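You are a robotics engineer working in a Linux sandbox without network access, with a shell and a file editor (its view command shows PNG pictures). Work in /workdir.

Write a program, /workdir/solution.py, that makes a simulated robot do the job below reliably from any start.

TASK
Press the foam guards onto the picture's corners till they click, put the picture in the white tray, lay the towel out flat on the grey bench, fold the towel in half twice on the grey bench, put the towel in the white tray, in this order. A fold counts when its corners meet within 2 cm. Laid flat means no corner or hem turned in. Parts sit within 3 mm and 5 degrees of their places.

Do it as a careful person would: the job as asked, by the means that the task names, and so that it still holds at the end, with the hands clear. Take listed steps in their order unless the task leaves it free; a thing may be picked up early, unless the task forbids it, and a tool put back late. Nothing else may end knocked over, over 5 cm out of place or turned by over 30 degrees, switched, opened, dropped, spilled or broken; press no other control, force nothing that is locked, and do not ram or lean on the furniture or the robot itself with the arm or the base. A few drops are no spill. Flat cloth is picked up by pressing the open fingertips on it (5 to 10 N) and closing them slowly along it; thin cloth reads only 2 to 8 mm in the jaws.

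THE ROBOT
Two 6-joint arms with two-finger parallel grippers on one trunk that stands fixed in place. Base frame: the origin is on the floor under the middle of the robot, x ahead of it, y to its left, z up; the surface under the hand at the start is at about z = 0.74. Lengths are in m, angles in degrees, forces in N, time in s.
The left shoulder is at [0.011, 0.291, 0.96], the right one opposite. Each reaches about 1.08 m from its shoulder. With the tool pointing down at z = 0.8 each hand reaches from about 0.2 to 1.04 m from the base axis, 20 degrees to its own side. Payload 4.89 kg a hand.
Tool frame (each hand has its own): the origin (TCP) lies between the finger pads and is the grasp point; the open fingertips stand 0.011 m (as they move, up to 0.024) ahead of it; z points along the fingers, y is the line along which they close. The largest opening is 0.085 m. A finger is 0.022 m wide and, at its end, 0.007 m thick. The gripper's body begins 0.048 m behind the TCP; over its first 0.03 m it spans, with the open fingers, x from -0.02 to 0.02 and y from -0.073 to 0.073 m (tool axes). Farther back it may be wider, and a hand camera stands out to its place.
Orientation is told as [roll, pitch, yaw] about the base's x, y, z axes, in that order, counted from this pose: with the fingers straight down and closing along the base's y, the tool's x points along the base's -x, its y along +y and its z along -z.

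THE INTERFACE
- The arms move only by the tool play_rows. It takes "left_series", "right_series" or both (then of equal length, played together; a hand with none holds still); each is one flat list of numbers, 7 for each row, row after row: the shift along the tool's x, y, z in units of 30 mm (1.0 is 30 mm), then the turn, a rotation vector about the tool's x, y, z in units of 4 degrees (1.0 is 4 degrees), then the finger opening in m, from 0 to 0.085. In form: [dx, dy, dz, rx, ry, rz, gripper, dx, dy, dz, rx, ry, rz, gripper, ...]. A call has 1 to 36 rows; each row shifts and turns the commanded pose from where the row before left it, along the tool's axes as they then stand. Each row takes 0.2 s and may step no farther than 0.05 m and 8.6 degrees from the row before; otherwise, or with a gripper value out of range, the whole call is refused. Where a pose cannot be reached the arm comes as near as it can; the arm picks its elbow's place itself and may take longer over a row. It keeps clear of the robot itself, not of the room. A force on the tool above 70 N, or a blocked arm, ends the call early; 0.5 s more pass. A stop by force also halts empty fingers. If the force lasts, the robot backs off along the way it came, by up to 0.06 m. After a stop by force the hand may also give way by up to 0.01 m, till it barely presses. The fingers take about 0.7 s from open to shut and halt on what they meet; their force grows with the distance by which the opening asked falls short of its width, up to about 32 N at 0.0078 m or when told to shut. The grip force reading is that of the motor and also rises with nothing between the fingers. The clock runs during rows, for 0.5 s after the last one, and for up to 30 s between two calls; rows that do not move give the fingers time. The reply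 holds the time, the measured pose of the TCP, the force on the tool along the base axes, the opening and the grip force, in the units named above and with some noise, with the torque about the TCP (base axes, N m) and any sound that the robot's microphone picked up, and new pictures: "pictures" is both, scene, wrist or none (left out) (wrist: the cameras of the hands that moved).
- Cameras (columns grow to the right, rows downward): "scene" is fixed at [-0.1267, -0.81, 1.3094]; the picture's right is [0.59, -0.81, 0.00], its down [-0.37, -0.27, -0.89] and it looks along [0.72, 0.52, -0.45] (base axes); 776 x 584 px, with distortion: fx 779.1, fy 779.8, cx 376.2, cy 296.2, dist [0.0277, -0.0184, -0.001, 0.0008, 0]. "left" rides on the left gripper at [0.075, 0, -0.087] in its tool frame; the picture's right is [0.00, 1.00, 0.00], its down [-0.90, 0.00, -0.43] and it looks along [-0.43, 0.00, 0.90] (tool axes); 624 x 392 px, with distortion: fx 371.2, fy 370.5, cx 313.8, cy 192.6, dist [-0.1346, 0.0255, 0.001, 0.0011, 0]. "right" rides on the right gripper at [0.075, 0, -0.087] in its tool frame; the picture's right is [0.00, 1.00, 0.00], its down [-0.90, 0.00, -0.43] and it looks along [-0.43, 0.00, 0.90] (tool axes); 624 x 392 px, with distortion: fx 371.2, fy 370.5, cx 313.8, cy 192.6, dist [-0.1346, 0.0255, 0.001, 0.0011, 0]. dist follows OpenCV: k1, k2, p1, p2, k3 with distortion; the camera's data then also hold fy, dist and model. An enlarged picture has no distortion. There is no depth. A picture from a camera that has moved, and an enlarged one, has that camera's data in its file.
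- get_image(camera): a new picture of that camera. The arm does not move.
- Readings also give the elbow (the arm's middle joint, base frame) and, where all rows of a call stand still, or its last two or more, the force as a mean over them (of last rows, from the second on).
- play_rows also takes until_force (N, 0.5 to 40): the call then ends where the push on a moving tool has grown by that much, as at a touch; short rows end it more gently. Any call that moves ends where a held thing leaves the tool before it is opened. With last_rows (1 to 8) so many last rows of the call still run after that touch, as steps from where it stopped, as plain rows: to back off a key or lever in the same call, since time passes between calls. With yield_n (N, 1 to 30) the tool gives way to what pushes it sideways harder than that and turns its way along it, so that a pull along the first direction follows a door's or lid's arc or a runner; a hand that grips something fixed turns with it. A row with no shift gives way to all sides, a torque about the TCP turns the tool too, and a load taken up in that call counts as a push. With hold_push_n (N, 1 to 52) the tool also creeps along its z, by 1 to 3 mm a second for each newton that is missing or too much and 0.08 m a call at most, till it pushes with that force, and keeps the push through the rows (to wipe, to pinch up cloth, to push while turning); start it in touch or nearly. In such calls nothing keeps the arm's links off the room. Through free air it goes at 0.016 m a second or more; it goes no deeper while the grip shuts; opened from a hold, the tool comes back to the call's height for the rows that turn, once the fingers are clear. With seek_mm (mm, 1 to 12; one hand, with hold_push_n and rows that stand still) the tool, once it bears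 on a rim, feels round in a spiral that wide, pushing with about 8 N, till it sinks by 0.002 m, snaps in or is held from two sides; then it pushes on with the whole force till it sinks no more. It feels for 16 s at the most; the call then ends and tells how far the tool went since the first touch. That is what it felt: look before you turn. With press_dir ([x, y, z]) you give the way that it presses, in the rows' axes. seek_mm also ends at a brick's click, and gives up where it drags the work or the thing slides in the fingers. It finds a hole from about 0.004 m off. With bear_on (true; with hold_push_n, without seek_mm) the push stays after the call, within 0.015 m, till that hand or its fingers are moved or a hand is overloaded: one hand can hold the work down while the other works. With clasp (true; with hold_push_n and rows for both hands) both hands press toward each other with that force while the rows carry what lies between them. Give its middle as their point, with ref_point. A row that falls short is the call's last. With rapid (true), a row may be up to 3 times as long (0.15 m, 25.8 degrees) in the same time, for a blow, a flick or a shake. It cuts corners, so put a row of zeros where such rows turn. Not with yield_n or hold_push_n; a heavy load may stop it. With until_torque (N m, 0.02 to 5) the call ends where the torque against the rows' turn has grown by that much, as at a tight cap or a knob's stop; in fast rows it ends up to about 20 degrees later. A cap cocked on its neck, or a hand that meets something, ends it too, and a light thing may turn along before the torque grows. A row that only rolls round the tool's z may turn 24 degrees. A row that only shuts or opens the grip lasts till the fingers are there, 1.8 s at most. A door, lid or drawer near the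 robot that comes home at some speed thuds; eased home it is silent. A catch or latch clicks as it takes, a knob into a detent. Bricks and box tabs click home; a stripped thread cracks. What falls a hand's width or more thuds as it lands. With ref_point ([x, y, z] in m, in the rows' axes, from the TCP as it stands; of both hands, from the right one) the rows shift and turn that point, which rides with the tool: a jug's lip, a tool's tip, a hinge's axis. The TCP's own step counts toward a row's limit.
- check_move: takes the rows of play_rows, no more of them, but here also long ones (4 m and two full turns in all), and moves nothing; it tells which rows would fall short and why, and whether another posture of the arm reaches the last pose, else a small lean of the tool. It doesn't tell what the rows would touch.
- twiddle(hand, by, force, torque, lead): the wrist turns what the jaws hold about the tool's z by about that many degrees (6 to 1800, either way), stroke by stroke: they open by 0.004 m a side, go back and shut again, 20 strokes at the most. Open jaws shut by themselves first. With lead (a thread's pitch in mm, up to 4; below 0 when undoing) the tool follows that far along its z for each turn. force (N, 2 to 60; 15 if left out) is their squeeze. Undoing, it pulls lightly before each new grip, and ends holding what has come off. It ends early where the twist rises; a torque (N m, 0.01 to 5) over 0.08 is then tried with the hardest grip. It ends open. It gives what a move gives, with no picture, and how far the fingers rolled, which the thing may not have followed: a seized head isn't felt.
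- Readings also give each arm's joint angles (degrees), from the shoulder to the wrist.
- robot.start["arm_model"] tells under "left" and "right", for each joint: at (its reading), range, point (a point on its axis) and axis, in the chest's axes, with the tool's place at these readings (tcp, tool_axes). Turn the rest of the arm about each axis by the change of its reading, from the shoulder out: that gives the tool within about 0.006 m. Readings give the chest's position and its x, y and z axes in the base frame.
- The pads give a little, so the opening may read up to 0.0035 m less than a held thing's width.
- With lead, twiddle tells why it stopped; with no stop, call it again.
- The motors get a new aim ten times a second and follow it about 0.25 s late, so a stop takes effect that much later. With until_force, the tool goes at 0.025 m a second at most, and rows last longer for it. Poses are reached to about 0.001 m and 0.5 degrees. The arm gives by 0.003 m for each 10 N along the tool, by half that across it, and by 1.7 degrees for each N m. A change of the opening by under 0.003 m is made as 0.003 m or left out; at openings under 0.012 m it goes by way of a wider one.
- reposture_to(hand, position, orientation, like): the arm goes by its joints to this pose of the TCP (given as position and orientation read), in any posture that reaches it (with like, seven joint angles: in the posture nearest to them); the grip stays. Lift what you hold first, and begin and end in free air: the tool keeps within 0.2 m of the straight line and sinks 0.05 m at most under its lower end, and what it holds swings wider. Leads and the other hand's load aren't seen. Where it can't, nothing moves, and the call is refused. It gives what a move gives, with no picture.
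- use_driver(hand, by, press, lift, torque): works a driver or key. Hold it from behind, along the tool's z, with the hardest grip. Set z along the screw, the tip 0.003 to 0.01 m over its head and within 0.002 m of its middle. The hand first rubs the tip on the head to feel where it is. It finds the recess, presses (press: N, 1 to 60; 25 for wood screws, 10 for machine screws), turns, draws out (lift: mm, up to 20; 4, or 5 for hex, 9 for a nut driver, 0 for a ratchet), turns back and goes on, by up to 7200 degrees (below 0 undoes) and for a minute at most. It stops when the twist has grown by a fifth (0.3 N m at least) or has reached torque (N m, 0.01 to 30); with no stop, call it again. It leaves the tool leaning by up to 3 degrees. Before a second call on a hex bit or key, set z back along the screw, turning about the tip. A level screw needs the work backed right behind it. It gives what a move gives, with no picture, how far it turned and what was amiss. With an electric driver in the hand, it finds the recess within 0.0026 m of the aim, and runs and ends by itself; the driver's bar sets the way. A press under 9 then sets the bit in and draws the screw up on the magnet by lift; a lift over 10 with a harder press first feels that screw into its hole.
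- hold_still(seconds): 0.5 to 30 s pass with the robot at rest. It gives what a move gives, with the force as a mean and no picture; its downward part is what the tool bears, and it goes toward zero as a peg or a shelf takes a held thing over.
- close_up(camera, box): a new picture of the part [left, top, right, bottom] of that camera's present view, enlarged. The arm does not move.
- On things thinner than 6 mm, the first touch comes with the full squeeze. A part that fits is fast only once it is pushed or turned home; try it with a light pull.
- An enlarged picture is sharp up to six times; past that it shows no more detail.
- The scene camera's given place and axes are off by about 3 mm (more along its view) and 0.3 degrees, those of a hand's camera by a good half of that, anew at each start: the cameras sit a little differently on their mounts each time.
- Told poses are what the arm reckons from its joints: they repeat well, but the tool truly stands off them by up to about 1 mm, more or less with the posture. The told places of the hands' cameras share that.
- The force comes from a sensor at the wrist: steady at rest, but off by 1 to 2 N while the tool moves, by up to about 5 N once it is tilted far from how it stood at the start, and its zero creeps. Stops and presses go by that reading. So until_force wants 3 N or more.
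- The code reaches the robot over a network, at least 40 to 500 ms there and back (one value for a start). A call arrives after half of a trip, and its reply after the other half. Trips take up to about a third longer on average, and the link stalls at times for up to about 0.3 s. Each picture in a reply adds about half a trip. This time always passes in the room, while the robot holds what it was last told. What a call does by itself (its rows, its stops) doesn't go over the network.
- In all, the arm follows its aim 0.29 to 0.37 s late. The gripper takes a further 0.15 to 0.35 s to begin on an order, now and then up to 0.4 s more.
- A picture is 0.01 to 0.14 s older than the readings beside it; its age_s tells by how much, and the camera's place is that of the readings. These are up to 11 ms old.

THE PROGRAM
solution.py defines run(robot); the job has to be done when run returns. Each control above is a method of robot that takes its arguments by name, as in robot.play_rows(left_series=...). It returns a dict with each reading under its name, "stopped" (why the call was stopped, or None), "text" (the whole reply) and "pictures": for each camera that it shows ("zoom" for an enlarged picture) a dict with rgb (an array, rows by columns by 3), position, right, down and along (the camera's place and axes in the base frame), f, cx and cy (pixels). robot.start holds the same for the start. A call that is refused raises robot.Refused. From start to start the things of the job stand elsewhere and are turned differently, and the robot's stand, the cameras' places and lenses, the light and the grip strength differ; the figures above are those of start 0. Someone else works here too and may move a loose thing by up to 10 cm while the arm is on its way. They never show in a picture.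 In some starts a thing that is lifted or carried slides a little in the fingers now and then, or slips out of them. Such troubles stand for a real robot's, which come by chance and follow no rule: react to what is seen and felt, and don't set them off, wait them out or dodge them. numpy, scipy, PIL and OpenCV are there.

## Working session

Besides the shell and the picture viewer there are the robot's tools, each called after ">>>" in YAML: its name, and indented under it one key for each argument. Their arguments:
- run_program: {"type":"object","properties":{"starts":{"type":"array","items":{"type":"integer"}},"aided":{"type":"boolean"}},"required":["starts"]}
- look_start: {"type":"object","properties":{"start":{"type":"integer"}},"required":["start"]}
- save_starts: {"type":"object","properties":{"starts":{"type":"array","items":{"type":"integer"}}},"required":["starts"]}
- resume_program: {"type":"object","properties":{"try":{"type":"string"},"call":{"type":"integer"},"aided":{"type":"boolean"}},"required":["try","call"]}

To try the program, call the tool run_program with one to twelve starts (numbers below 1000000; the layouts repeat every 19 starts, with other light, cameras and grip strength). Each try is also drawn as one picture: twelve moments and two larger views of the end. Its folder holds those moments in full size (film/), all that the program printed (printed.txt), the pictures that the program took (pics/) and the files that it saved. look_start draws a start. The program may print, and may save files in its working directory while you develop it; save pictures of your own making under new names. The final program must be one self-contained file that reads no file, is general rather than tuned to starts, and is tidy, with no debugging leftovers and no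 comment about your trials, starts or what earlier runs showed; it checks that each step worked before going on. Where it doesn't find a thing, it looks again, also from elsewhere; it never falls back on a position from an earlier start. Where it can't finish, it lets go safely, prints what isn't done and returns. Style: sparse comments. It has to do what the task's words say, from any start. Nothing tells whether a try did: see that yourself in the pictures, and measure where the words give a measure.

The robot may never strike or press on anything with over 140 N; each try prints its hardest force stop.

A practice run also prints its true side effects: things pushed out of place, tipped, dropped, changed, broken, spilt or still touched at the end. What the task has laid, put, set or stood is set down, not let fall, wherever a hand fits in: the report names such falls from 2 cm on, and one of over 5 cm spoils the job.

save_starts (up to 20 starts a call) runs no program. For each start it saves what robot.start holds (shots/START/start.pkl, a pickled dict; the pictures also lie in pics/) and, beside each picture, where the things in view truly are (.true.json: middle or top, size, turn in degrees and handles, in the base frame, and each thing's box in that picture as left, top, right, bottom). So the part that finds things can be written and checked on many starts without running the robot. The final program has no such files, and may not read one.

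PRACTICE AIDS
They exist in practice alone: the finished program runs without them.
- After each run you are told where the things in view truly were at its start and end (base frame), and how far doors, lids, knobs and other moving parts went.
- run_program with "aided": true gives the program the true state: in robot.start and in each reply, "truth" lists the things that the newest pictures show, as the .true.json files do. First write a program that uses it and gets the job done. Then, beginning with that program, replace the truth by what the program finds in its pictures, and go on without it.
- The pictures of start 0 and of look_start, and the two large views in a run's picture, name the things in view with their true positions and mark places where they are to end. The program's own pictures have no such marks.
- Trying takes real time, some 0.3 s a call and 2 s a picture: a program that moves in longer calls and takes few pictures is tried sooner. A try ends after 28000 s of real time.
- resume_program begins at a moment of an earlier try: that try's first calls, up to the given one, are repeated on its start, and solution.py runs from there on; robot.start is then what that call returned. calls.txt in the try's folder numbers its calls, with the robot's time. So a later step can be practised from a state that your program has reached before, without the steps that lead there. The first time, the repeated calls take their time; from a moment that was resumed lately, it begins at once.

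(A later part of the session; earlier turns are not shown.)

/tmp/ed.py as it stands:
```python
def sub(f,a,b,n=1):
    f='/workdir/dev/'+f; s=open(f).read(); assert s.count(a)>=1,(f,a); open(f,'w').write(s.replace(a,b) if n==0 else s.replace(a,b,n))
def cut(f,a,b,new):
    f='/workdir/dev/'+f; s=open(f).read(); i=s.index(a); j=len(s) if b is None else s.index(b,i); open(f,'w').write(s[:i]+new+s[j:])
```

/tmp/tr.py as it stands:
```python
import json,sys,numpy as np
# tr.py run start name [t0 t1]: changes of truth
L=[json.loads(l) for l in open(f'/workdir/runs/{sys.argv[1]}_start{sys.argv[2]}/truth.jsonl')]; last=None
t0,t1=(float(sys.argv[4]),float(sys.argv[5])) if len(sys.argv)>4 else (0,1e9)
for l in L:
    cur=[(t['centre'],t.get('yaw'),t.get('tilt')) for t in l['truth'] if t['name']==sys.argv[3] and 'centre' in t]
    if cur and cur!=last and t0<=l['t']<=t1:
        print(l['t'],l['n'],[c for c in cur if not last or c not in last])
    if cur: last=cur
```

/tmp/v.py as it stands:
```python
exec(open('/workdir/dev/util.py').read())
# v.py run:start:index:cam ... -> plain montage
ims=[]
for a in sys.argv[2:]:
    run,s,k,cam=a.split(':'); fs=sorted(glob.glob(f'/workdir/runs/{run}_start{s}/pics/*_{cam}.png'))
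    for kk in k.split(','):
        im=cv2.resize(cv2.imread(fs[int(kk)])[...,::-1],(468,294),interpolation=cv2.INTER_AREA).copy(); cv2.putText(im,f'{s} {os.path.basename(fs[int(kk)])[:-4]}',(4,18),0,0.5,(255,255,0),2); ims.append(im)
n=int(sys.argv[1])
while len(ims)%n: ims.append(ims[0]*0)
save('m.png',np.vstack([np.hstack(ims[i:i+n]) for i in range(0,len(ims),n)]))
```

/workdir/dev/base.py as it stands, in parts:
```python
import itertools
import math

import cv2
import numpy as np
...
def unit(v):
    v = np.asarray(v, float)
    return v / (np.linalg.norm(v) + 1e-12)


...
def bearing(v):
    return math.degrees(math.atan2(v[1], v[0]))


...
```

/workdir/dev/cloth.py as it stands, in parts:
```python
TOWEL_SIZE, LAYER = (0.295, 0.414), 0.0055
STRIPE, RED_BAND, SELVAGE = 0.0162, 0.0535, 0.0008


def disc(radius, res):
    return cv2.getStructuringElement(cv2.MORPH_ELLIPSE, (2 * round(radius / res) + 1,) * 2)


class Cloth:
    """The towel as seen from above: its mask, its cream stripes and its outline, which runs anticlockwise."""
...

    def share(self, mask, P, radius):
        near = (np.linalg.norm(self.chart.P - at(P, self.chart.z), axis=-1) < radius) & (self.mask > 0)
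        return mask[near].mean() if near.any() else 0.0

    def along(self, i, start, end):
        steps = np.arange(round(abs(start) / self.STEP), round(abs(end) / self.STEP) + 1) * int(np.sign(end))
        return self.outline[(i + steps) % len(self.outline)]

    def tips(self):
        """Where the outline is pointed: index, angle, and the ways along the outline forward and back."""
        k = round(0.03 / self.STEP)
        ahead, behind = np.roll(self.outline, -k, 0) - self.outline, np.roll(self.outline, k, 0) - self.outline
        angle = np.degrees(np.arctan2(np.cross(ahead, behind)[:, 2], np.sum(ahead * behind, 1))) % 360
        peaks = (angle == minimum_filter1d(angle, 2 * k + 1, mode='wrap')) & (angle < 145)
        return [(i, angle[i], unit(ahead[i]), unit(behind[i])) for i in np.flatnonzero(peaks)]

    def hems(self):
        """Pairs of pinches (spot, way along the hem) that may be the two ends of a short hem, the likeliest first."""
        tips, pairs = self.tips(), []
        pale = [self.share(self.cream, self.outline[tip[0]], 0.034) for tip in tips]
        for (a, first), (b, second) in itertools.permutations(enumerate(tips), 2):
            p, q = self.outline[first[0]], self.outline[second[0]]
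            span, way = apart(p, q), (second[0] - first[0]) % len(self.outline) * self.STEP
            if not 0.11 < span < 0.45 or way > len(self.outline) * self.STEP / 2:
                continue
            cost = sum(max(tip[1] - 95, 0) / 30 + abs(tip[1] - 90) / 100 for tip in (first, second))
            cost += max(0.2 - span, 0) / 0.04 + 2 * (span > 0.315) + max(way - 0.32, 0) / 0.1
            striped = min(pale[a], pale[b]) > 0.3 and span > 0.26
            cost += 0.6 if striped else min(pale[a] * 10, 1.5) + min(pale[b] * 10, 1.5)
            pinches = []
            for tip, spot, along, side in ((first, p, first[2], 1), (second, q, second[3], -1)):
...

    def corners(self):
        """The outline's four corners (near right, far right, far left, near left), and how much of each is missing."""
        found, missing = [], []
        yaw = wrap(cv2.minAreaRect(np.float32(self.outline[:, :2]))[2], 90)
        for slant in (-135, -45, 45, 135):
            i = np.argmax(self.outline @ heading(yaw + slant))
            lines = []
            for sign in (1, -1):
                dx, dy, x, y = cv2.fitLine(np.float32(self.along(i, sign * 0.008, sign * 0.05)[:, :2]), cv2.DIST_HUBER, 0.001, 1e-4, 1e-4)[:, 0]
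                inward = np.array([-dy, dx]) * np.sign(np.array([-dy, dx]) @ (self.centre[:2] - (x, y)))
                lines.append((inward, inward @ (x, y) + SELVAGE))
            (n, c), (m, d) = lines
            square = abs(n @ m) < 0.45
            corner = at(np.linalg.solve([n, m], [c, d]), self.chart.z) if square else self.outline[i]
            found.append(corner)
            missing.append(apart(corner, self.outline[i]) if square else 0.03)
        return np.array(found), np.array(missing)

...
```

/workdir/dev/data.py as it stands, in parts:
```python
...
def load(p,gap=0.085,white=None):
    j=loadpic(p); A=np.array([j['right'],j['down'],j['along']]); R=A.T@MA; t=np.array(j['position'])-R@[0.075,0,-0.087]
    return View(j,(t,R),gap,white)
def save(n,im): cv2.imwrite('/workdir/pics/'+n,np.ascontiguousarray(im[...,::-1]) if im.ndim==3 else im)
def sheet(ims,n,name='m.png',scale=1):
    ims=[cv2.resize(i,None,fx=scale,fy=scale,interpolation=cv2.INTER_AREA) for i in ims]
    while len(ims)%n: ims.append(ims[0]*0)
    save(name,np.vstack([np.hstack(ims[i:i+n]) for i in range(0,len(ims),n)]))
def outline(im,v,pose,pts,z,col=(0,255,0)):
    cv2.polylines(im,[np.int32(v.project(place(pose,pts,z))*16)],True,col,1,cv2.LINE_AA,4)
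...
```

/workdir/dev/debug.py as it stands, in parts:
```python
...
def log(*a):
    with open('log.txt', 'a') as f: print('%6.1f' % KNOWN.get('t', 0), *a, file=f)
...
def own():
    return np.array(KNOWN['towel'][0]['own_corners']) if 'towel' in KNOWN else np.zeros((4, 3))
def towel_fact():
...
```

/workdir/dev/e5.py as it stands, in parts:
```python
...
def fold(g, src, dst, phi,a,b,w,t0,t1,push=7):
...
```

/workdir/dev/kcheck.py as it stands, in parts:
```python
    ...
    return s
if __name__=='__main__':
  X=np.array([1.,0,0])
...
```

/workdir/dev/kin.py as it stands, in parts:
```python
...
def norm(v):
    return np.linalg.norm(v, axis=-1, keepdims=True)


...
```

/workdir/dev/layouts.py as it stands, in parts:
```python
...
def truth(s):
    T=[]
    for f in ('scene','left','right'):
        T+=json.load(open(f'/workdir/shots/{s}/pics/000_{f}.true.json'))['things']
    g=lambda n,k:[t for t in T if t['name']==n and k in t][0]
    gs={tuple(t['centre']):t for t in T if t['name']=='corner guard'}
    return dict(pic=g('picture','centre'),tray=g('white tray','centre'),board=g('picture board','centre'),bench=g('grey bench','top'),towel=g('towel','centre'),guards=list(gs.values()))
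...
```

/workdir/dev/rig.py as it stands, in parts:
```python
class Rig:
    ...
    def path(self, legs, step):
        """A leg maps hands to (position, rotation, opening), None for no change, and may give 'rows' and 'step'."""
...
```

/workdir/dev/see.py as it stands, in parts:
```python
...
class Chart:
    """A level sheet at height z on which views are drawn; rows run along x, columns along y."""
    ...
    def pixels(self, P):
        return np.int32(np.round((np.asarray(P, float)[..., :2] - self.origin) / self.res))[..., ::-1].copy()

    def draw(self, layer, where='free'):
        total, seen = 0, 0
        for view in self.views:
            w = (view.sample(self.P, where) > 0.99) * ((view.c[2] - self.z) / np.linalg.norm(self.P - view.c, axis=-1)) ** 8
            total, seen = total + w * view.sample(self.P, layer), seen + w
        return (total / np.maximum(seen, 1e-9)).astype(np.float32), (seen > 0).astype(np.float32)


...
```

View /workdir/runs/029_start6/film.png

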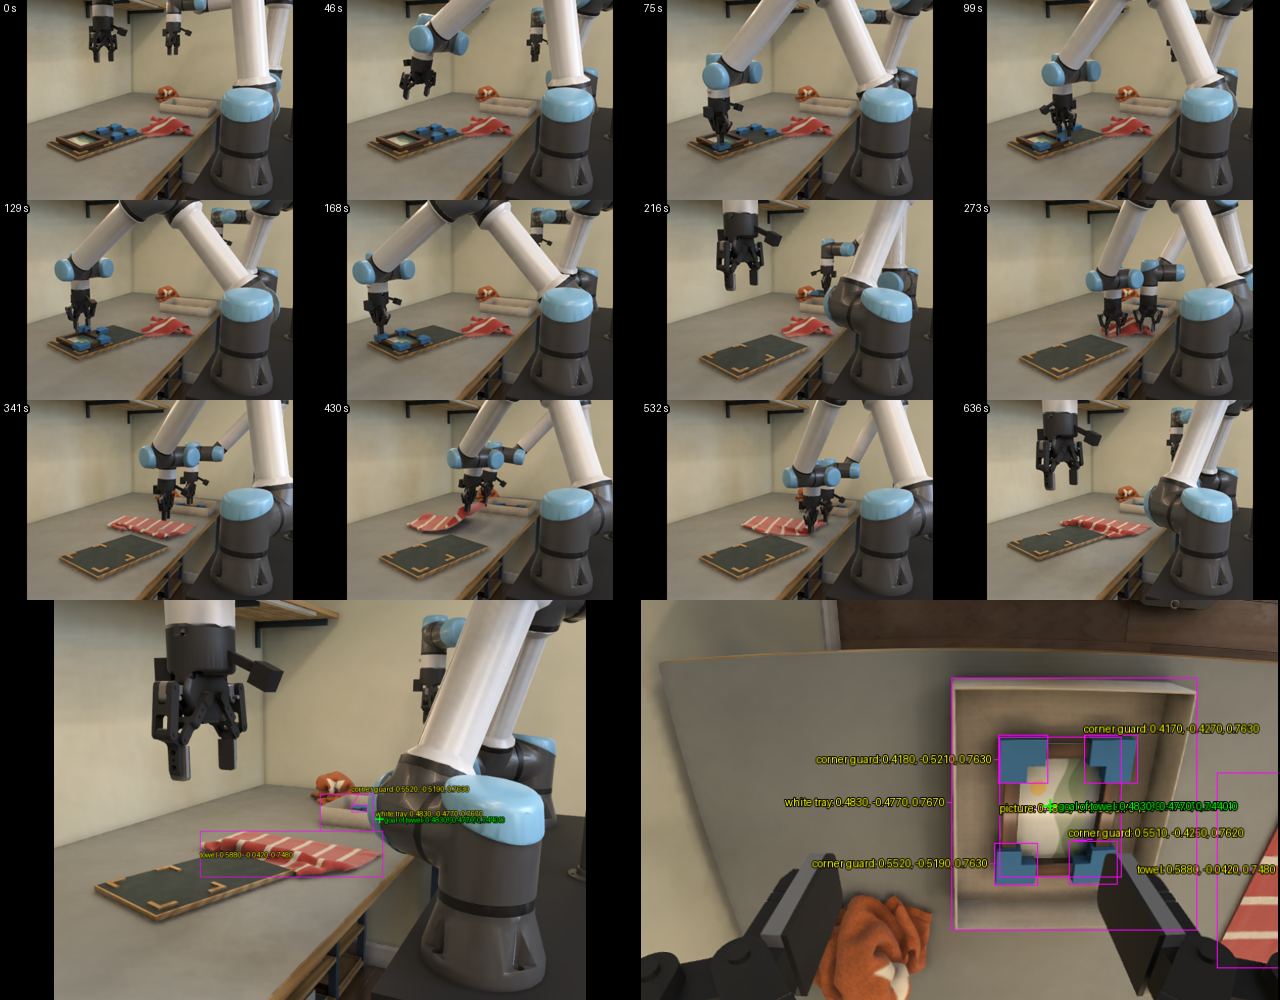

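```bash
cd /workdir; cat dev/data.py dev/util.py; cat runs/029_start6/pics/$(ls runs/029_start6/pics | grep right.json | tail -3 | head -1); ls runs/029_start6/pics/*.json | tail -24 | xargs -n1 basename | tr '\n' ' '
```

```text
import json,os,pickle,sys,glob,time
for f in('base','see','things','cloth','kin'): exec(open(f'/workdir/dev/{f}.py').read())
def loadpic(p):
    p=p[:-4] if p.endswith('.png') else p
    j=json.load(open(p+'.json')); j['rgb']=cv2.imread(p+'.png')[...,::-1].copy(); return j
MA=np.array([[0,1,0],[-.9025,0,-.4307],[-.4307,0,.9025]])
def load(p,gap=0.085,white=None):
    j=loadpic(p); A=np.array([j['right'],j['down'],j['along']]); R=A.T@MA; t=np.array(j['position'])-R@[0.075,0,-0.087]
    return View(j,(t,R),gap,white)
def save(n,im): cv2.imwrite('/workdir/pics/'+n,np.ascontiguousarray(im[...,::-1]) if im.ndim==3 else im)
def sheet(ims,n,name='m.png',scale=1):
    ims=[cv2.resize(i,None,fx=scale,fy=scale,interpolation=cv2.INTER_AREA) for i in ims]
    while len(ims)%n: ims.append(ims[0]*0)
    save(name,np.vstack([np.hstack(ims[i:i+n]) for i in range(0,len(ims),n)]))
def outline(im,v,pose,pts,z,col=(0,255,0)):
    cv2.polylines(im,[np.int32(v.project(place(pose,pts,z))*16)],True,col,1,cv2.LINE_AA,4)
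def lab19(s):
    d=f'/workdir/runs/019_start{s}'; L=[json.loads(l) for l in open(d+'/truth.jsonl')]; out={}
    fs={c:sorted(glob.glob(d+f'/pics/*_{c}.png')) for c in('left','right')}
    cur={}
    for f in('scene','left','right'):
        for t in json.load(open(f'/workdir/shots/{s}/pics/000_{f}.true.json'))['things']: cur[t['name']]=t
    for l,(a,b) in zip(L,((1,1),(2,2),(3,3),(4,None),(None,4))):
        cur=dict(cur)
        for t in l['truth']:
            cur[t['name']]=t
            if t['name']=='picture': cur['picture board']=dict(t,centre=(np.array(t['centre'])-0.078*heading(t['yaw']+90)).tolist())
        cur['guards']=[t for t in l['truth'] if t['name']=='corner guard']
        out[l['tag']]=(fs['left'][a] if a else None,fs['right'][b] if b else None,cur)
    return out
S19=[1,3,4,5,6,8,10,11,14,15,16,18]
def err(p,t,per=180):
    if p is None: return 'None'
    c=t.get('centre',t.get('top')); return '(%.1f %.1f %.1f)'%((p[0]-c[0])*1000,(p[1]-c[1])*1000,wrap(p[2]-t['yaw'],per))
import json,os,pickle,sys,glob
exec(open('/workdir/dev/base.py').read()); exec(open('/workdir/dev/cam.py').read())
def loadpic(p):
    p=p[:-4] if p.endswith('.png') else p
    j=json.load(open(p+'.json')); j['rgb']=cv2.imread(p+'.png')[...,::-1].copy(); return j
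def load(p): return View(loadpic(p))
def ortho(v,c,yaw,half,res,z):
    a=np.arange(-half[0],half[0]+1e-9,res); b=np.arange(-half[1],half[1]+1e-9,res)
    P=at(c,z)+a[None,:,None]*heading(yaw)-b[:,None,None]*heading(yaw+90)
    return v.sample(P)
def save(n,im): cv2.imwrite('/workdir/pics/'+n,np.ascontiguousarray(im[...,::-1]) if im.ndim==3 else im)
{"position": [0.5676, -0.0947, 1.165], "right": [0.0013, 1.0, 0.0023], "down": [0.849, -0.0023, 0.5284], "along": [0.5284, 0.0013, -0.849], "f": 371.2, "cx": 313.8, "cy": 192.6, "fy": 370.5, "dist": [-0.1346, 0.0255, 0.001, 0.0011, 0], "model": "radial", "age_s": 0.096}159_right.json 173_left.json 173_right.json 174_left.json 174_right.json 188_left.json 188_right.json 189_left.json 189_right.json 203_left.json 203_right.json 204_left.json 204_right.json 217_left.json 217_right.json 218_left.json 218_right.json 219_left.json 225_left.json 225_right.json 230_left.json 231_left.json 231_right.json 231_scene.json 
```

```bash
cd /workdir; cat > /tmp/tw.py <<'E'
exec(open('/workdir/dev/data.py').read())
def lanes(run,s):
    d=f'/workdir/runs/{run}_start{s}'; out=[]
    T=[json.loads(l) for l in open(d+'/truth.jsonl')]
    times=[float(l.split()[0]) for l in open(d+'/log.txt') if 'flat?' in l or 'FOLD1' in l]
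    fs=sorted(glob.glob(d+'/pics/*_right.json')); w=load(fs[1][:-5]).white; wl=load(sorted(glob.glob(d+'/pics/*_left.json'))[1][:-5]).white
    for i,f in enumerate(fs):
        j=json.load(open(f))
        if abs(j['position'][2]-1.087)<0.004 and abs(j['right'][0])>0.98 and os.path.exists(f.replace('right','left')):
            vs=[load(f[:-5],white=w),load(f.replace('right','left')[:-5],white=wl)]
            for g in fs[i+1:i+4]:
                if os.path.exists(g.replace('right','left')) or abs(json.load(open(g))['position'][2]-1.165)>0.006: break
                vs.append(load(g[:-5],white=w))
            t=times[len(out)] if len(out)<len(times) else 1e9
            tw=[x for l in T if l['t']<=t+0.1 for x in l['truth'] if x['name']=='towel'][-1]
            out.append((vs,np.array(tw['own_corners'])))
    return out
def picture(vs,own,label,c=None,half=(0.27,0.22),marks=()):
    c=own.mean(0) if c is None else c
    for v in vs: v.R,v.G,v.B=cv2.split(v.rgb.astype(np.float32)/v.white.astype(np.float32)*150)
    ch=Chart(vs,c,half,0.0015,0.748); im=np.clip(np.dstack([ch.draw(k)[0] for k in 'RGB']),0,255).astype(np.uint8)
    for k,p in enumerate(own): cv2.circle(im,tuple(map(int,ch.pixels(p))),4,[(0,255,0),(0,255,255),(255,255,0),(0,0,255)][k],1)
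    for p,col in marks: cv2.drawMarker(im,tuple(map(int,ch.pixels(p))),col,0,9,1)
    im=im[::-1,::-1].copy(); cv2.putText(im,label,(3,14),0,0.5,(255,255,0),1); return im
if __name__=='__main__':
    ims=[]
    for a in sys.argv[2:]:
        run,s,ks=a.split(':'); L=lanes(run,s)
        for k in map(int,ks.split(',')): ims.append(picture(*L[k],f'{s}/{k}'))
    sheet(ims,int(sys.argv[1]))
E
python3 /tmp/tw.py 5 029:6:0,1,2 029:12:0,1 029:5:0,1 029:4:0,1,2 029:11:0,1 029:15:0,1,2
```

```text
(no output)
```

View /workdir/pics/m.png

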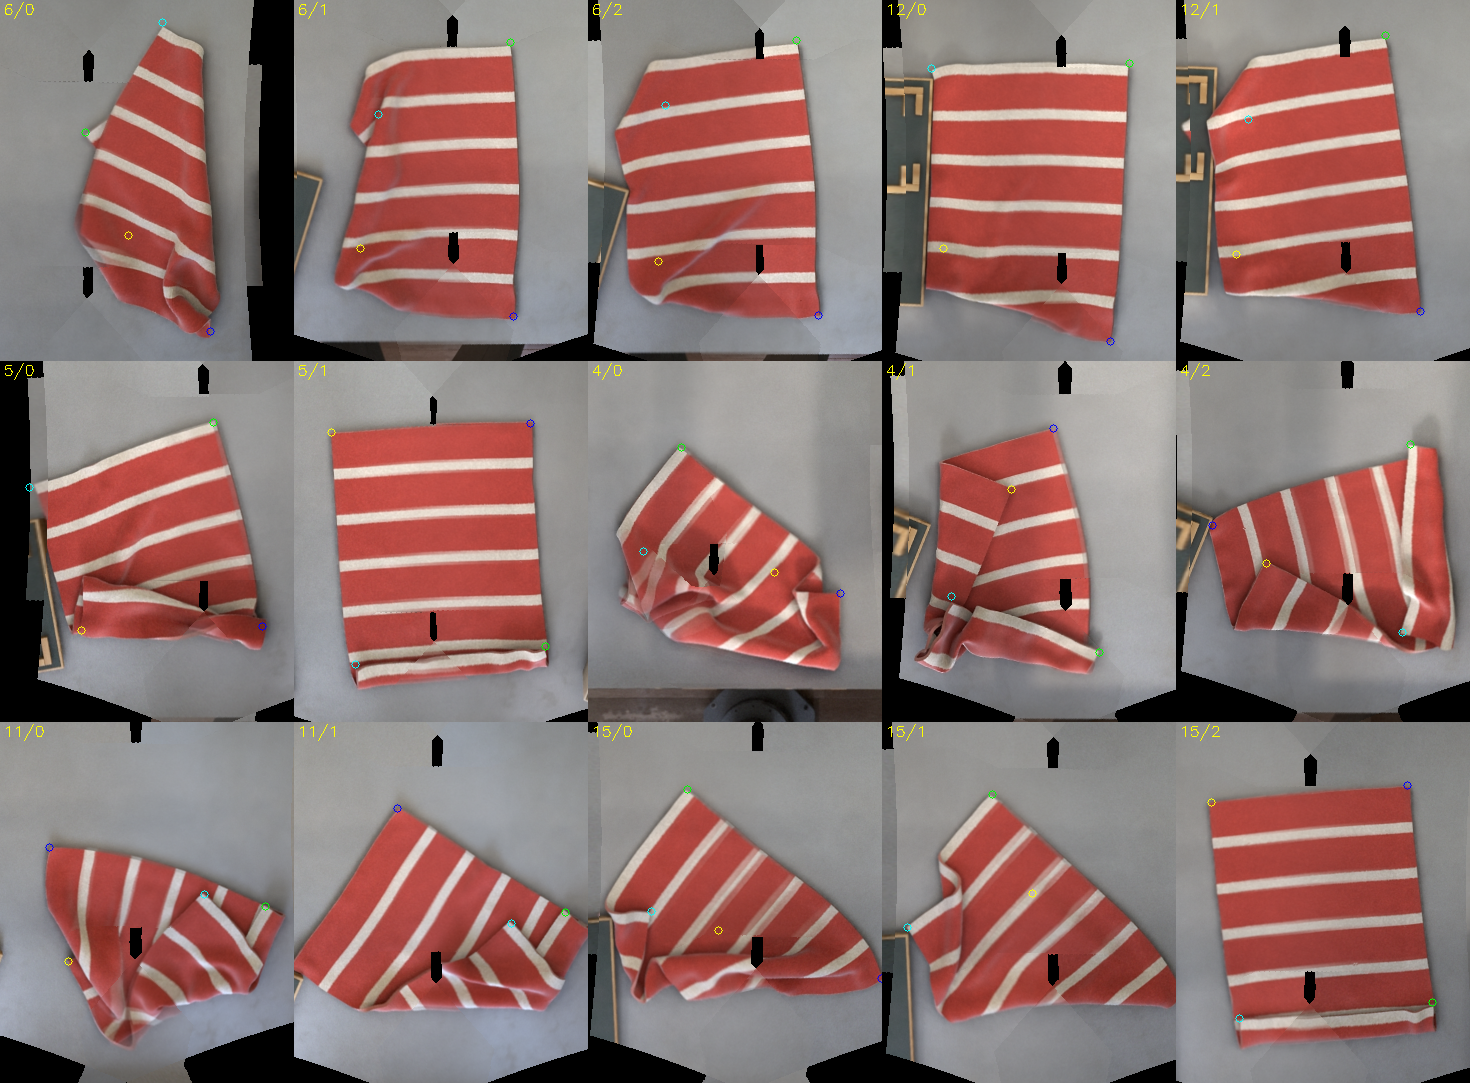

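```bash
cd /workdir; python3 /tmp/tr.py 028 12 'corner guard' 0 45 | cut -c1-230; python3 /tmp/tr.py 028 12 'picture board' 0 45; python3 /tmp/tr.py 028 12 'picture' 0 45;  head -8 runs/028_start12/log.txt | cut -c1-200; for s in 2 9 15; do echo $s; python3 /tmp/tr.py 028 $s 'corner guard' 0 30 | cut -c1-230 | head -3;  python3 /tmp/tr.py 028 $s 'picture board' 0 30 | head -3; done
```

```text
0.0 0 [([0.459, 0.083, 0.763], -92.0, 0), ([0.535, 0.08, 0.763], -92.0, 0), ([0.456, -0.017, 0.763], -92.0, 0), ([0.532, -0.02, 0.763], -92.0, 0)]
21.3 6 [([0.458, 0.083, 0.763], -92.0, 0), ([0.534, 0.08, 0.763], -92.0, 0), ([0.455, -0.017, 0.763], -92.0, 0), ([0.531, -0.02, 0.763], -92.0, 0)]
24.7 7 [([0.456, 0.21, 0.763], -91.0, 0), ([0.532, 0.209, 0.763], -91.0, 0)]
0.0 0 [([0.583, 0.029, 0.749], -92.0, 0)]
21.3 6 [([0.582, 0.029, 0.749], -92.0, 0)]
24.7 7 [([0.581, 0.159, 0.749], -91.0, 0)]
0.0 0 [([0.661, 0.027, 0.764], -92.0, 0)]
21.3 6 [([0.659, 0.027, 0.764], -92.0, 0)]
24.7 7 [([0.658, 0.158, 0.764], -91.0, 0)]
   4.9 survey 4 front 0.271 [{'yaw': -90.0, 'centre': [0.67, -0.32, 0.74]}] (0.0 4.3 0.2) (-2.3 -0.1 0.7) (-1.9 1.7 0.2)
  15.7 bar agree 0.74 (-2.8 -1.8 1.1)
  33.4 pulled [0.    0.134 0.   ] lane 0.400 -0.150 (87.1 -1.8 0.0)
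  74.7 mount left 6 [-1.1  1.1  0.6  0.1  1.2  0.2] rms 0.17 ['(-1.1 -1.0 1.3)', '(-0.9 -1.1 0.6)']
  83.0 guard agree 0.82 (-0.6 -1.3 -0.2)
  89.7  grip 0.0276 36.8 [-0.6  0.   0.4]
  92.5  over 2 0.0276 37.3 agree 0.94 0.67 (-0.7 -2.2 0.8) (-0.8 -2.3 0.5) off [-0.  -2.1  0.6]
  94.3  over 2 0.0276 37.2 agree 0.78 0.68 (-0.6 -1.5 0.1) (-0.7 -2.4 0.6) off [-0.2 -0.   0.5]
2
0.0 0 [([0.655, 0.179, 0.763], 177.0, 0), ([0.651, 0.103, 0.763], 177.0, 0), ([0.555, 0.184, 0.763], 177.0, 0), ([0.551, 0.108, 0.763], 177.0, 0)]
21.9 7 [([0.656, 0.342, 0.763], 177.0, 0), ([0.651, 0.266, 0.763], 176.0, 0), ([0.555, 0.346, 0.763], 178.0, 0), ([0.552, 0.272, 0.763], 177.0, 0)]
24.2 8 [([0.651, 0.267, 0.763], 176.0, 0)]
0.0 0 [([0.599, 0.056, 0.749], 177.0, 0)]
21.9 7 [([0.6, 0.221, 0.749], 177.0, 0)]
9
0.0 0 [([0.774, 0.004, 0.763], 96.0, 0), ([0.699, -0.004, 0.763], 96.0, 0), ([0.764, 0.103, 0.763], 96.0, 0), ([0.688, 0.095, 0.763], 96.0, 0)]
19.3 6 [([0.698, -0.004, 0.763], 96.0, 0), ([0.763, 0.103, 0.763], 96.0, 0)]
22.5 7 [([0.772, 0.139, 0.763], 95.0, 0), ([0.696, 0.131, 0.763], 96.0, 0), ([0.762, 0.238, 0.763], 95.0, 0), ([0.686, 0.231, 0.763], 95.0, 0)]
0.0 0 [([0.644, 0.04, 0.749], 96.0, 0)]
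19.3 6 [([0.643, 0.04, 0.749], 96.0, 0)]
22.5 7 [([0.642, 0.176, 0.749], 96.0, 0)]
15
0.0 0 [([0.329, -0.026, 0.763], 3.0, 0), ([0.325, 0.05, 0.763], 3.0, 0), ([0.425, 0.056, 0.763], 1.0, 0)]
18.9 6 [([0.425, 0.056, 0.763], 0.0, 0)]
23.3 7 [([0.396, 0.099, 0.763], -12.0, 0), ([0.401, 0.174, 0.763], 3.0, 0), ([0.499, 0.18, 0.763], -3.0, 0)]
0.0 0 [([0.372, 0.102, 0.749], 3.0, 0)]
23.3 7 [([0.448, 0.227, 0.749], 3.0, 0)]
```

```bash
cd /workdir; python3 - <<'E'
import json
for l in map(json.loads,open('runs/028_start12/truth.jsonl')):
    if 15<l['t']<62: print(l['t'],l['n'],[t['centre'] for t in l['truth'] if t['name']=='corner guard'])
E
python3 /tmp/v.py 4 028:12:3,4,5,6:left
cat > /tmp/ov.py <<'E'
exec(open('/tmp/tw.py').read().split("if __name__")[0])
ims=[]
for s in (4,5,11,14,15,16):
    d=f'/workdir/runs/029_start{s}'
    vs=[load(f[:-4]) for c in('left','right') for f in sorted(glob.glob(d+f'/pics/*_{c}.png'))[1:3]]
    T=json.loads(open(d+'/truth.jsonl').readline())['truth']; own=np.array([t for t in T if t['name']=='towel'][0]['own_corners'])
    ims.append(picture(vs[::2],own,str(s),own.mean(0)+(0.04,0.08,0),(0.24,0.26)))
im=cv2.imread('/workdir/pics/m.png')[...,::-1]
sheet(ims,6,'m2.png',0.9); a=cv2.imread('/workdir/pics/m2.png')[...,::-1]
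save('m.png',np.vstack([cv2.resize(im,(a.shape[1],im.shape[0])),a]))
E
python3 /tmp/ov.py
```

```text
15.7 3 [[0.459, 0.083, 0.763], [0.535, 0.08, 0.763], [0.456, -0.017, 0.763], [0.532, -0.02, 0.763]]
17.3 4 [[0.459, 0.083, 0.763], [0.535, 0.08, 0.763], [0.456, -0.017, 0.763], [0.532, -0.02, 0.763]]
19.5 5 [[0.459, 0.083, 0.763], [0.535, 0.08, 0.763], [0.456, -0.017, 0.763], [0.532, -0.02, 0.763]]
21.3 6 [[0.458, 0.083, 0.763], [0.534, 0.08, 0.763], [0.455, -0.017, 0.763], [0.531, -0.02, 0.763]]
24.7 7 [[0.456, 0.21, 0.763], [0.532, 0.209, 0.763], [0.455, -0.017, 0.763], [0.531, -0.02, 0.763]]
27.2 8 [[0.456, 0.21, 0.763], [0.532, 0.209, 0.763], [0.455, -0.017, 0.763], [0.531, -0.02, 0.763]]
29.0 9 [[0.456, 0.21, 0.763], [0.532, 0.209, 0.763], [0.455, -0.017, 0.763], [0.531, -0.02, 0.763]]
33.4 10 [[0.456, 0.21, 0.763], [0.532, 0.209, 0.763], [0.455, -0.017, 0.763], [0.531, -0.02, 0.763]]
40.1 11 [[0.456, 0.21, 0.763], [0.532, 0.209, 0.763], [0.455, -0.017, 0.763], [0.531, -0.02, 0.763]]
43.4 12 [[0.456, 0.21, 0.763], [0.532, 0.209, 0.763], [0.455, -0.017, 0.763], [0.531, -0.02, 0.763]]
49.9 13 [[0.456, 0.21, 0.763], [0.532, 0.209, 0.763], [0.455, -0.017, 0.763], [0.531, -0.02, 0.763]]
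56.1 14 [[0.456, 0.21, 0.763], [0.532, 0.209, 0.763], [0.455, -0.017, 0.763], [0.531, -0.02, 0.763]]
60.4 15 [[0.456, 0.21, 0.763], [0.532, 0.209, 0.763], [0.455, -0.017, 0.763], [0.531, -0.02, 0.763]]
```

View /workdir/pics/m.png

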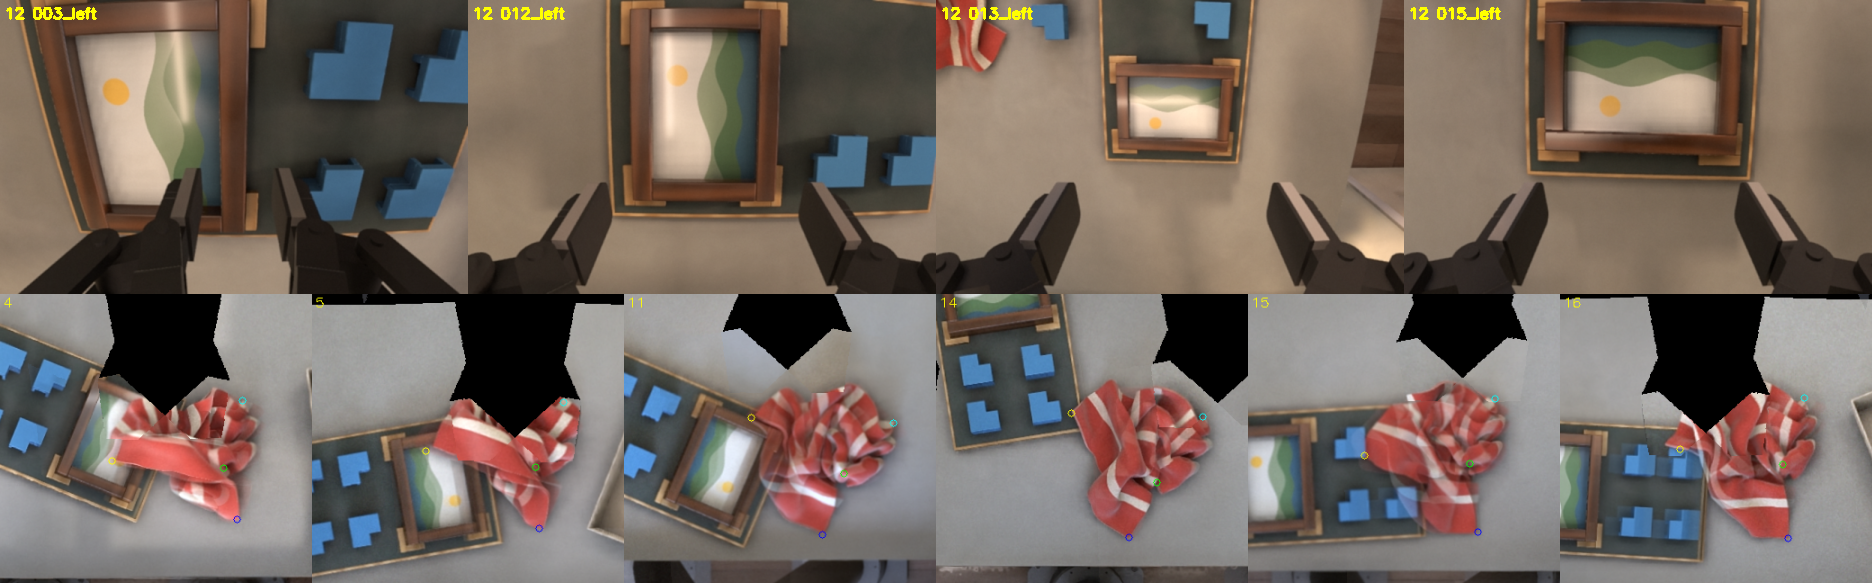

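```bash
cd /workdir; cat > /tmp/ds.py <<'E'
exec(open('/tmp/tw.py').read().split("if __name__")[0])
def heap(run,s):
    d=f'/workdir/runs/{run}_start{s}'
    t=[float(l.split()[0]) for l in open(d+'/log.txt') if 'mount right' in l]
    if not t: return []
    T=[json.loads(l) for l in open(d+'/truth.jsonl')]
    tw=[x for l in T if l['t']<=t[0]+8 for x in l['truth'] if x['name']=='towel'][-1]
    fs=sorted(glob.glob(d+'/pics/*_right.json')); w=load(fs[1][:-5]).white; vs=[]
    for f in fs[3:]:
        j=json.load(open(f))
        if abs(j['position'][2]-1.087)<0.004 and abs(j['right'][0])>0.98 and os.path.exists(f.replace('right','left')): break
        if abs(j['position'][2]-1.168)<0.003: vs.append(load(f[:-5],white=w))
        else: vs=[]
    return [(vs,np.array(tw['own_corners']))] if vs else []
class V: pass
def pack(vs,own,label,z):
    c=Cloth(vs,own.mean(0),0.42,z); ch=c.chart
    for v in vs: v.R,v.G,v.B=cv2.split(v.rgb.astype(np.float32)/v.white.astype(np.float32)*150)
    im=np.clip(np.dstack([ch.draw(k)[0] for k in 'RGB']),0,255).astype(np.uint8)
    ch.views=None; d=dict(c.__dict__); d['chart']=dict(ch.__dict__); d['chart']['P']=ch.P.astype(np.float32)
    return dict(cloth=d,im=im,own=own,label=label)
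D=pickle.load(open('/tmp/ds.pkl','rb')) if os.path.exists('/tmp/ds.pkl') else {}
for run in sys.argv[1:]:
    for d in sorted(glob.glob(f'/workdir/runs/{run}_start*')):
        s=d.split('start')[1]
        for vs,own in heap(run,s): D[f'{run}/{s}/h']=pack(vs,own,f'{run}/{s}/h',0.748)
        n=sum('flat?' in l for l in open(d+'/log.txt'))
        for k,(vs,own) in enumerate(lanes(run,s)[:n]): D[f'{run}/{s}/{k}']=pack(vs,own,f'{run}/{s}/{k}',0.745)
pickle.dump(D,open('/tmp/ds.pkl','wb')); print(len(D),[k for k in D if k.endswith('h')])
E
time python3 /tmp/ds.py 028 029
```

```text
63 ['028/15/h', '028/9/h', '029/12/h', '029/13/h', '029/15/h', '029/16/h', '029/3/h', '029/5/h']
real	2m56.187s
user	2m44.582s
sys	0m16.092s
```

```bash
cd /workdir; python3 - <<'E'
exec(open('/tmp/ed.py').read())
sub('cloth.py',"""def disc(radius""","""HEM_BANDS = {'cream': ((0.003, 0.012, 1), (0.022, 0.062, 0), (0.074, 0.082, 1)),
             'red': ((0.004, 0.045, 0), (0.057, 0.066, 1), (0.078, 0.09, 0))}
Corner = namedtuple('Corner', 'point ahead behind doubt hem forward')


def disc(radius""")
sub('cloth.py',"STRIPE, RED_BAND, SELVAGE = 0.0162, 0.0535, 0.0008\n\n\n","STRIPE, SELVAGE = 0.0162, 0.0008\n")
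sub('base.py',"import math\n","import math\nfrom collections import namedtuple\n")
cut('cloth.py',"    def share(","    def corners(",'''    def along(self, i, start, end):
        steps = np.arange(round(abs(start) / self.STEP), round(abs(end) / self.STEP) + 1) * int(np.sign(end))
        return self.outline[(i + steps) % len(self.outline)]

    def likeness(self, point, hem, side, bands):
        """How well the stripes by a point match those by a corner with its hem that way."""
        shares = []
        for start, end, pale in bands:
            P = point + np.linspace(0.006, 0.055, 10)[:, None, None] * hem + np.linspace(start, end, 6)[:, None] * side
            shares.append(map_coordinates(self.cream if pale else self.red, self.chart.pixels(P).T[::-1], order=0).mean())
        return np.mean(shares) / 2 + min(shares) / 2

    def tips(self):
        """Where the outline is pointed, each place with the doubt that it is a corner of the towel and not of a fold."""
        k, found = round(0.03 / self.STEP), []
        ahead, behind = np.roll(self.outline, -k, 0) - self.outline, np.roll(self.outline, k, 0) - self.outline
        angles = np.degrees(np.arctan2(np.cross(ahead, behind)[:, 2], np.sum(ahead * behind, 1))) % 360
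        for i in np.flatnonzero((angles == minimum_filter1d(angles, 2 * k + 1, mode='wrap')) & (angles < 150)):
            point, ways = self.outline[i], [unit(np.diff(self.along(i, s * 0.008, s * 0.045), axis=0).sum(0)) for s in (1, -1)]
            angle = (bearing(ways[1]) - bearing(ways[0])) % 360
            like, hem, forward = max((self.likeness(point, *ways[::1 if forward else -1], bands), hem, forward)
                                     for hem, bands in HEM_BANDS.items() for forward in (True, False))
            found.append(Corner(point, *ways, 1 - like + abs(angle - 88) / 100, hem, forward))
        return found

''')
E
cat > /tmp/dl.py <<'E'
exec(open('/workdir/dev/data.py').read())
D=pickle.load(open('/tmp/ds.pkl','rb'))
def cloth(d):
    c=Cloth.__new__(Cloth); c.__dict__.update(d['cloth']); ch=Chart.__new__(Chart); ch.__dict__.update(d['cloth']['chart']); c.chart=ch; return c
def show(d,marks=(),half=(0.26,0.22)):
    c=cloth(d); ch=c.chart; im=d['im'].copy()
    for k,p in enumerate(d['own']): cv2.circle(im,tuple(map(int,ch.pixels(p))),4,[(0,255,0),(0,255,255),(255,255,0),(0,0,255)][k],1)
    m=ch.pixels(c.centre); a,b=int(half[0]/ch.res),int(half[1]/ch.res); im=np.pad(im,((200,200),(200,200),(0,0)))[m[1]+200-a:m[1]+200+a,m[0]+200-b:m[0]+200+b][::-1,::-1].copy()
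    for p,t in marks:
        q=np.array([b,a])-(ch.pixels(p)-m); cv2.drawMarker(im,tuple(map(int,q)),(255,255,255),0,5,1); cv2.putText(im,t,(int(np.clip(q[0]-12,0,2*b-50)),int(q[1]-6)),0,0.42,(0,0,0),3); cv2.putText(im,t,(int(np.clip(q[0]-12,0,2*b-50)),int(q[1]-6)),0,0.42,(255,255,255),1)
    cv2.putText(im,d['label'],(3,14),0,0.5,(255,255,0),1); return im
E
cat > /tmp/t1.py <<'E'
exec(open('/tmp/dl.py').read())
T,F=[],[]
for k,d in D.items():
    c=cloth(d)
    for t in c.tips():
        dist=np.linalg.norm((d['own']-t.point)[:,:2],axis=1); j=dist.argmin()
        if dist[j]<0.016: T.append((round(t.doubt,2),k,j,t.hem==('cream' if j<2 else 'red'),round(d['own'][j][2],3)))
        else: F.append((round(t.doubt,2),k,round(dist[j]*1000)))
b=np.arange(0,1.3,0.1)
print(np.histogram([t[0] for t in T],b)[0],np.histogram([t[0] for t in F],b)[0],sep='\n')
print([t for t in sorted(T) if t[0]>0.4 or not t[3]]); print(sorted(F)[:22]); print([t for t in T if t[1].endswith('h')])
E
python3 /tmp/t1.py 2>&1 | sed 's/np.float64//g;s/np.int64//g;s/[()]//g'
```

```text
[49 56 24  9  7  6  4  5  3  5  3  0]
[ 0  2  2  2  4  9 16 23 18 15 19 24]
[0.01, '029/4/6', 0, False, 0.758, 0.03, '029/4/5', 0, False, 0.757, 0.06, '029/5/1', 0, False, 0.765, 0.14, '029/5/5', 0, False, 0.761, 0.31, '029/4/3', 0, False, 0.744, 0.41, '029/4/3', 1, False, 0.746, 0.43, '029/12/0', 1, True, 0.743, 0.43, '029/15/h', 2, True, 0.765, 0.44, '029/12/6', 1, False, 0.75, 0.47, '029/6/3', 0, False, 0.743, 0.48, '029/15/h', 3, True, 0.746, 0.48, '029/16/h', 3, True, 0.744, 0.52, '029/4/1', 0, False, 0.747, 0.53, '029/15/0', 3, True, 0.744, 0.53, '029/3/h', 2, True, 0.744, 0.55, '029/16/h', 2, True, 0.744, 0.57, '029/12/h', 3, True, 0.745, 0.58, '028/12/1', 0, True, 0.745, 0.63, '028/12/2', 2, True, 0.743, 0.65, '029/12/h',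 0, False, 0.743, 0.68, '029/15/1', 3, True, 0.743, 0.7, '028/9/h', 3, True, 0.743, 0.75, '029/5/h', 0, False, 0.743, 0.76, '029/15/h', 0, False, 0.743, 0.76, '029/5/0', 2, True, 0.757, 0.79, '029/5/5', 1, False, 0.752, 0.79, '029/5/h', 3, True, 0.744, 0.8, '028/15/h', 2, True, 0.745, 0.88, '029/6/0', 0, False, 0.745, 0.89, '029/3/h', 3, True, 0.743, 0.92, '029/15/h', 1, False, 0.743, 0.94, '029/12/h', 2, True, 0.744, 0.95, '029/5/h', 2, True, 0.782, 0.97, '028/15/h', 1, False, 0.743, 0.99, '029/13/h', 3, True, 0.743, 1.05, '029/12/h', 1, False, 0.743, 1.06, '029/6/0', 3, True, 0.753, 1.07, '029/4/0', 3, True, 0.743, 1.25, '029/3/h', 1, False, 0.743, 1.39, '029/5/3', 3, True, 0.759, 1.4, '029/5/4', 3, True, 0.76, 1.45, '029/5/6', 3, True, 0.759]
[0.1, '028/12/2', 143, 0.19, '028/12/2', 126, 0.24, '029/12/3', 61, 0.27, '029/6/5', 62, 0.34, '029/4/2', 76, 0.36, '029/12/1', 62, 0.4, '029/12/6', 61, 0.45, '029/6/0', 69, 0.48, '029/6/3', 72, 0.49, '029/12/4', 62, 0.51, '029/12/0', 65, 0.51, '029/12/3', 26, 0.54, '029/11/0', 31, 0.56, '029/12/5', 62, 0.58, '029/6/1', 66, 0.58, '029/6/4', 67, 0.59, '029/4/0', 113, 0.6, '029/4/2', 38, 0.6, '029/6/0', 31, 0.61, '029/12/2', 61, 0.61, '029/12/4', 23, 0.63, '029/15/h', 78]
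[0.97, '028/15/h', 1, False, 0.743, 0.8, '028/15/h', 2, True, 0.745, 0.15, '028/15/h', 3, True, 0.744, 0.7, '028/9/h', 3, True, 0.743, 0.37, '028/9/h', 2, True, 0.746, 0.57, '029/12/h', 3, True, 0.745, 0.65, '029/12/h', 0, False, 0.743, 1.05, '029/12/h', 1, False, 0.743, 0.94, '029/12/h', 2, True, 0.744, 0.33, '029/13/h', 2, True, 0.744, 0.99, '029/13/h', 3, True, 0.743, 0.48, '029/15/h', 3, True, 0.746, 0.76, '029/15/h', 0, False, 0.743, 0.92, '029/15/h', 1, False, 0.743, 0.43, '029/15/h', 2, True, 0.765, 0.48, '029/16/h', 3, True, 0.744, 0.55, '029/16/h', 2, True, 0.744, 0.89, '029/3/h', 3, True, 0.743, 1.25, '029/3/h', 1, False, 0.743, 0.53, '029/3/h', 2, True, 0.744, 0.79, '029/5/h', 3, True, 0.744, 0.75, '029/5/h', 0, False, 0.743, 0.95, '029/5/h', 2, True, 0.782]
```

```bash
cd /workdir; cat > /tmp/t2.py <<'E'
exec(open('/tmp/dl.py').read())
ims=[]
for k in sys.argv[1:] or [k for k in D if k.endswith('h')]:
    c=cloth(D[k]); ims.append(show(D[k],[(t.point,'%.1f%s%d'%(t.doubt,t.hem[0],(bearing(t.behind)-bearing(t.ahead))%360)) for t in c.tips()],(0.17,0.16)))
sheet(ims,4,scale=1.6)
E
python3 /tmp/t2.py
```

```text
(no output)
```

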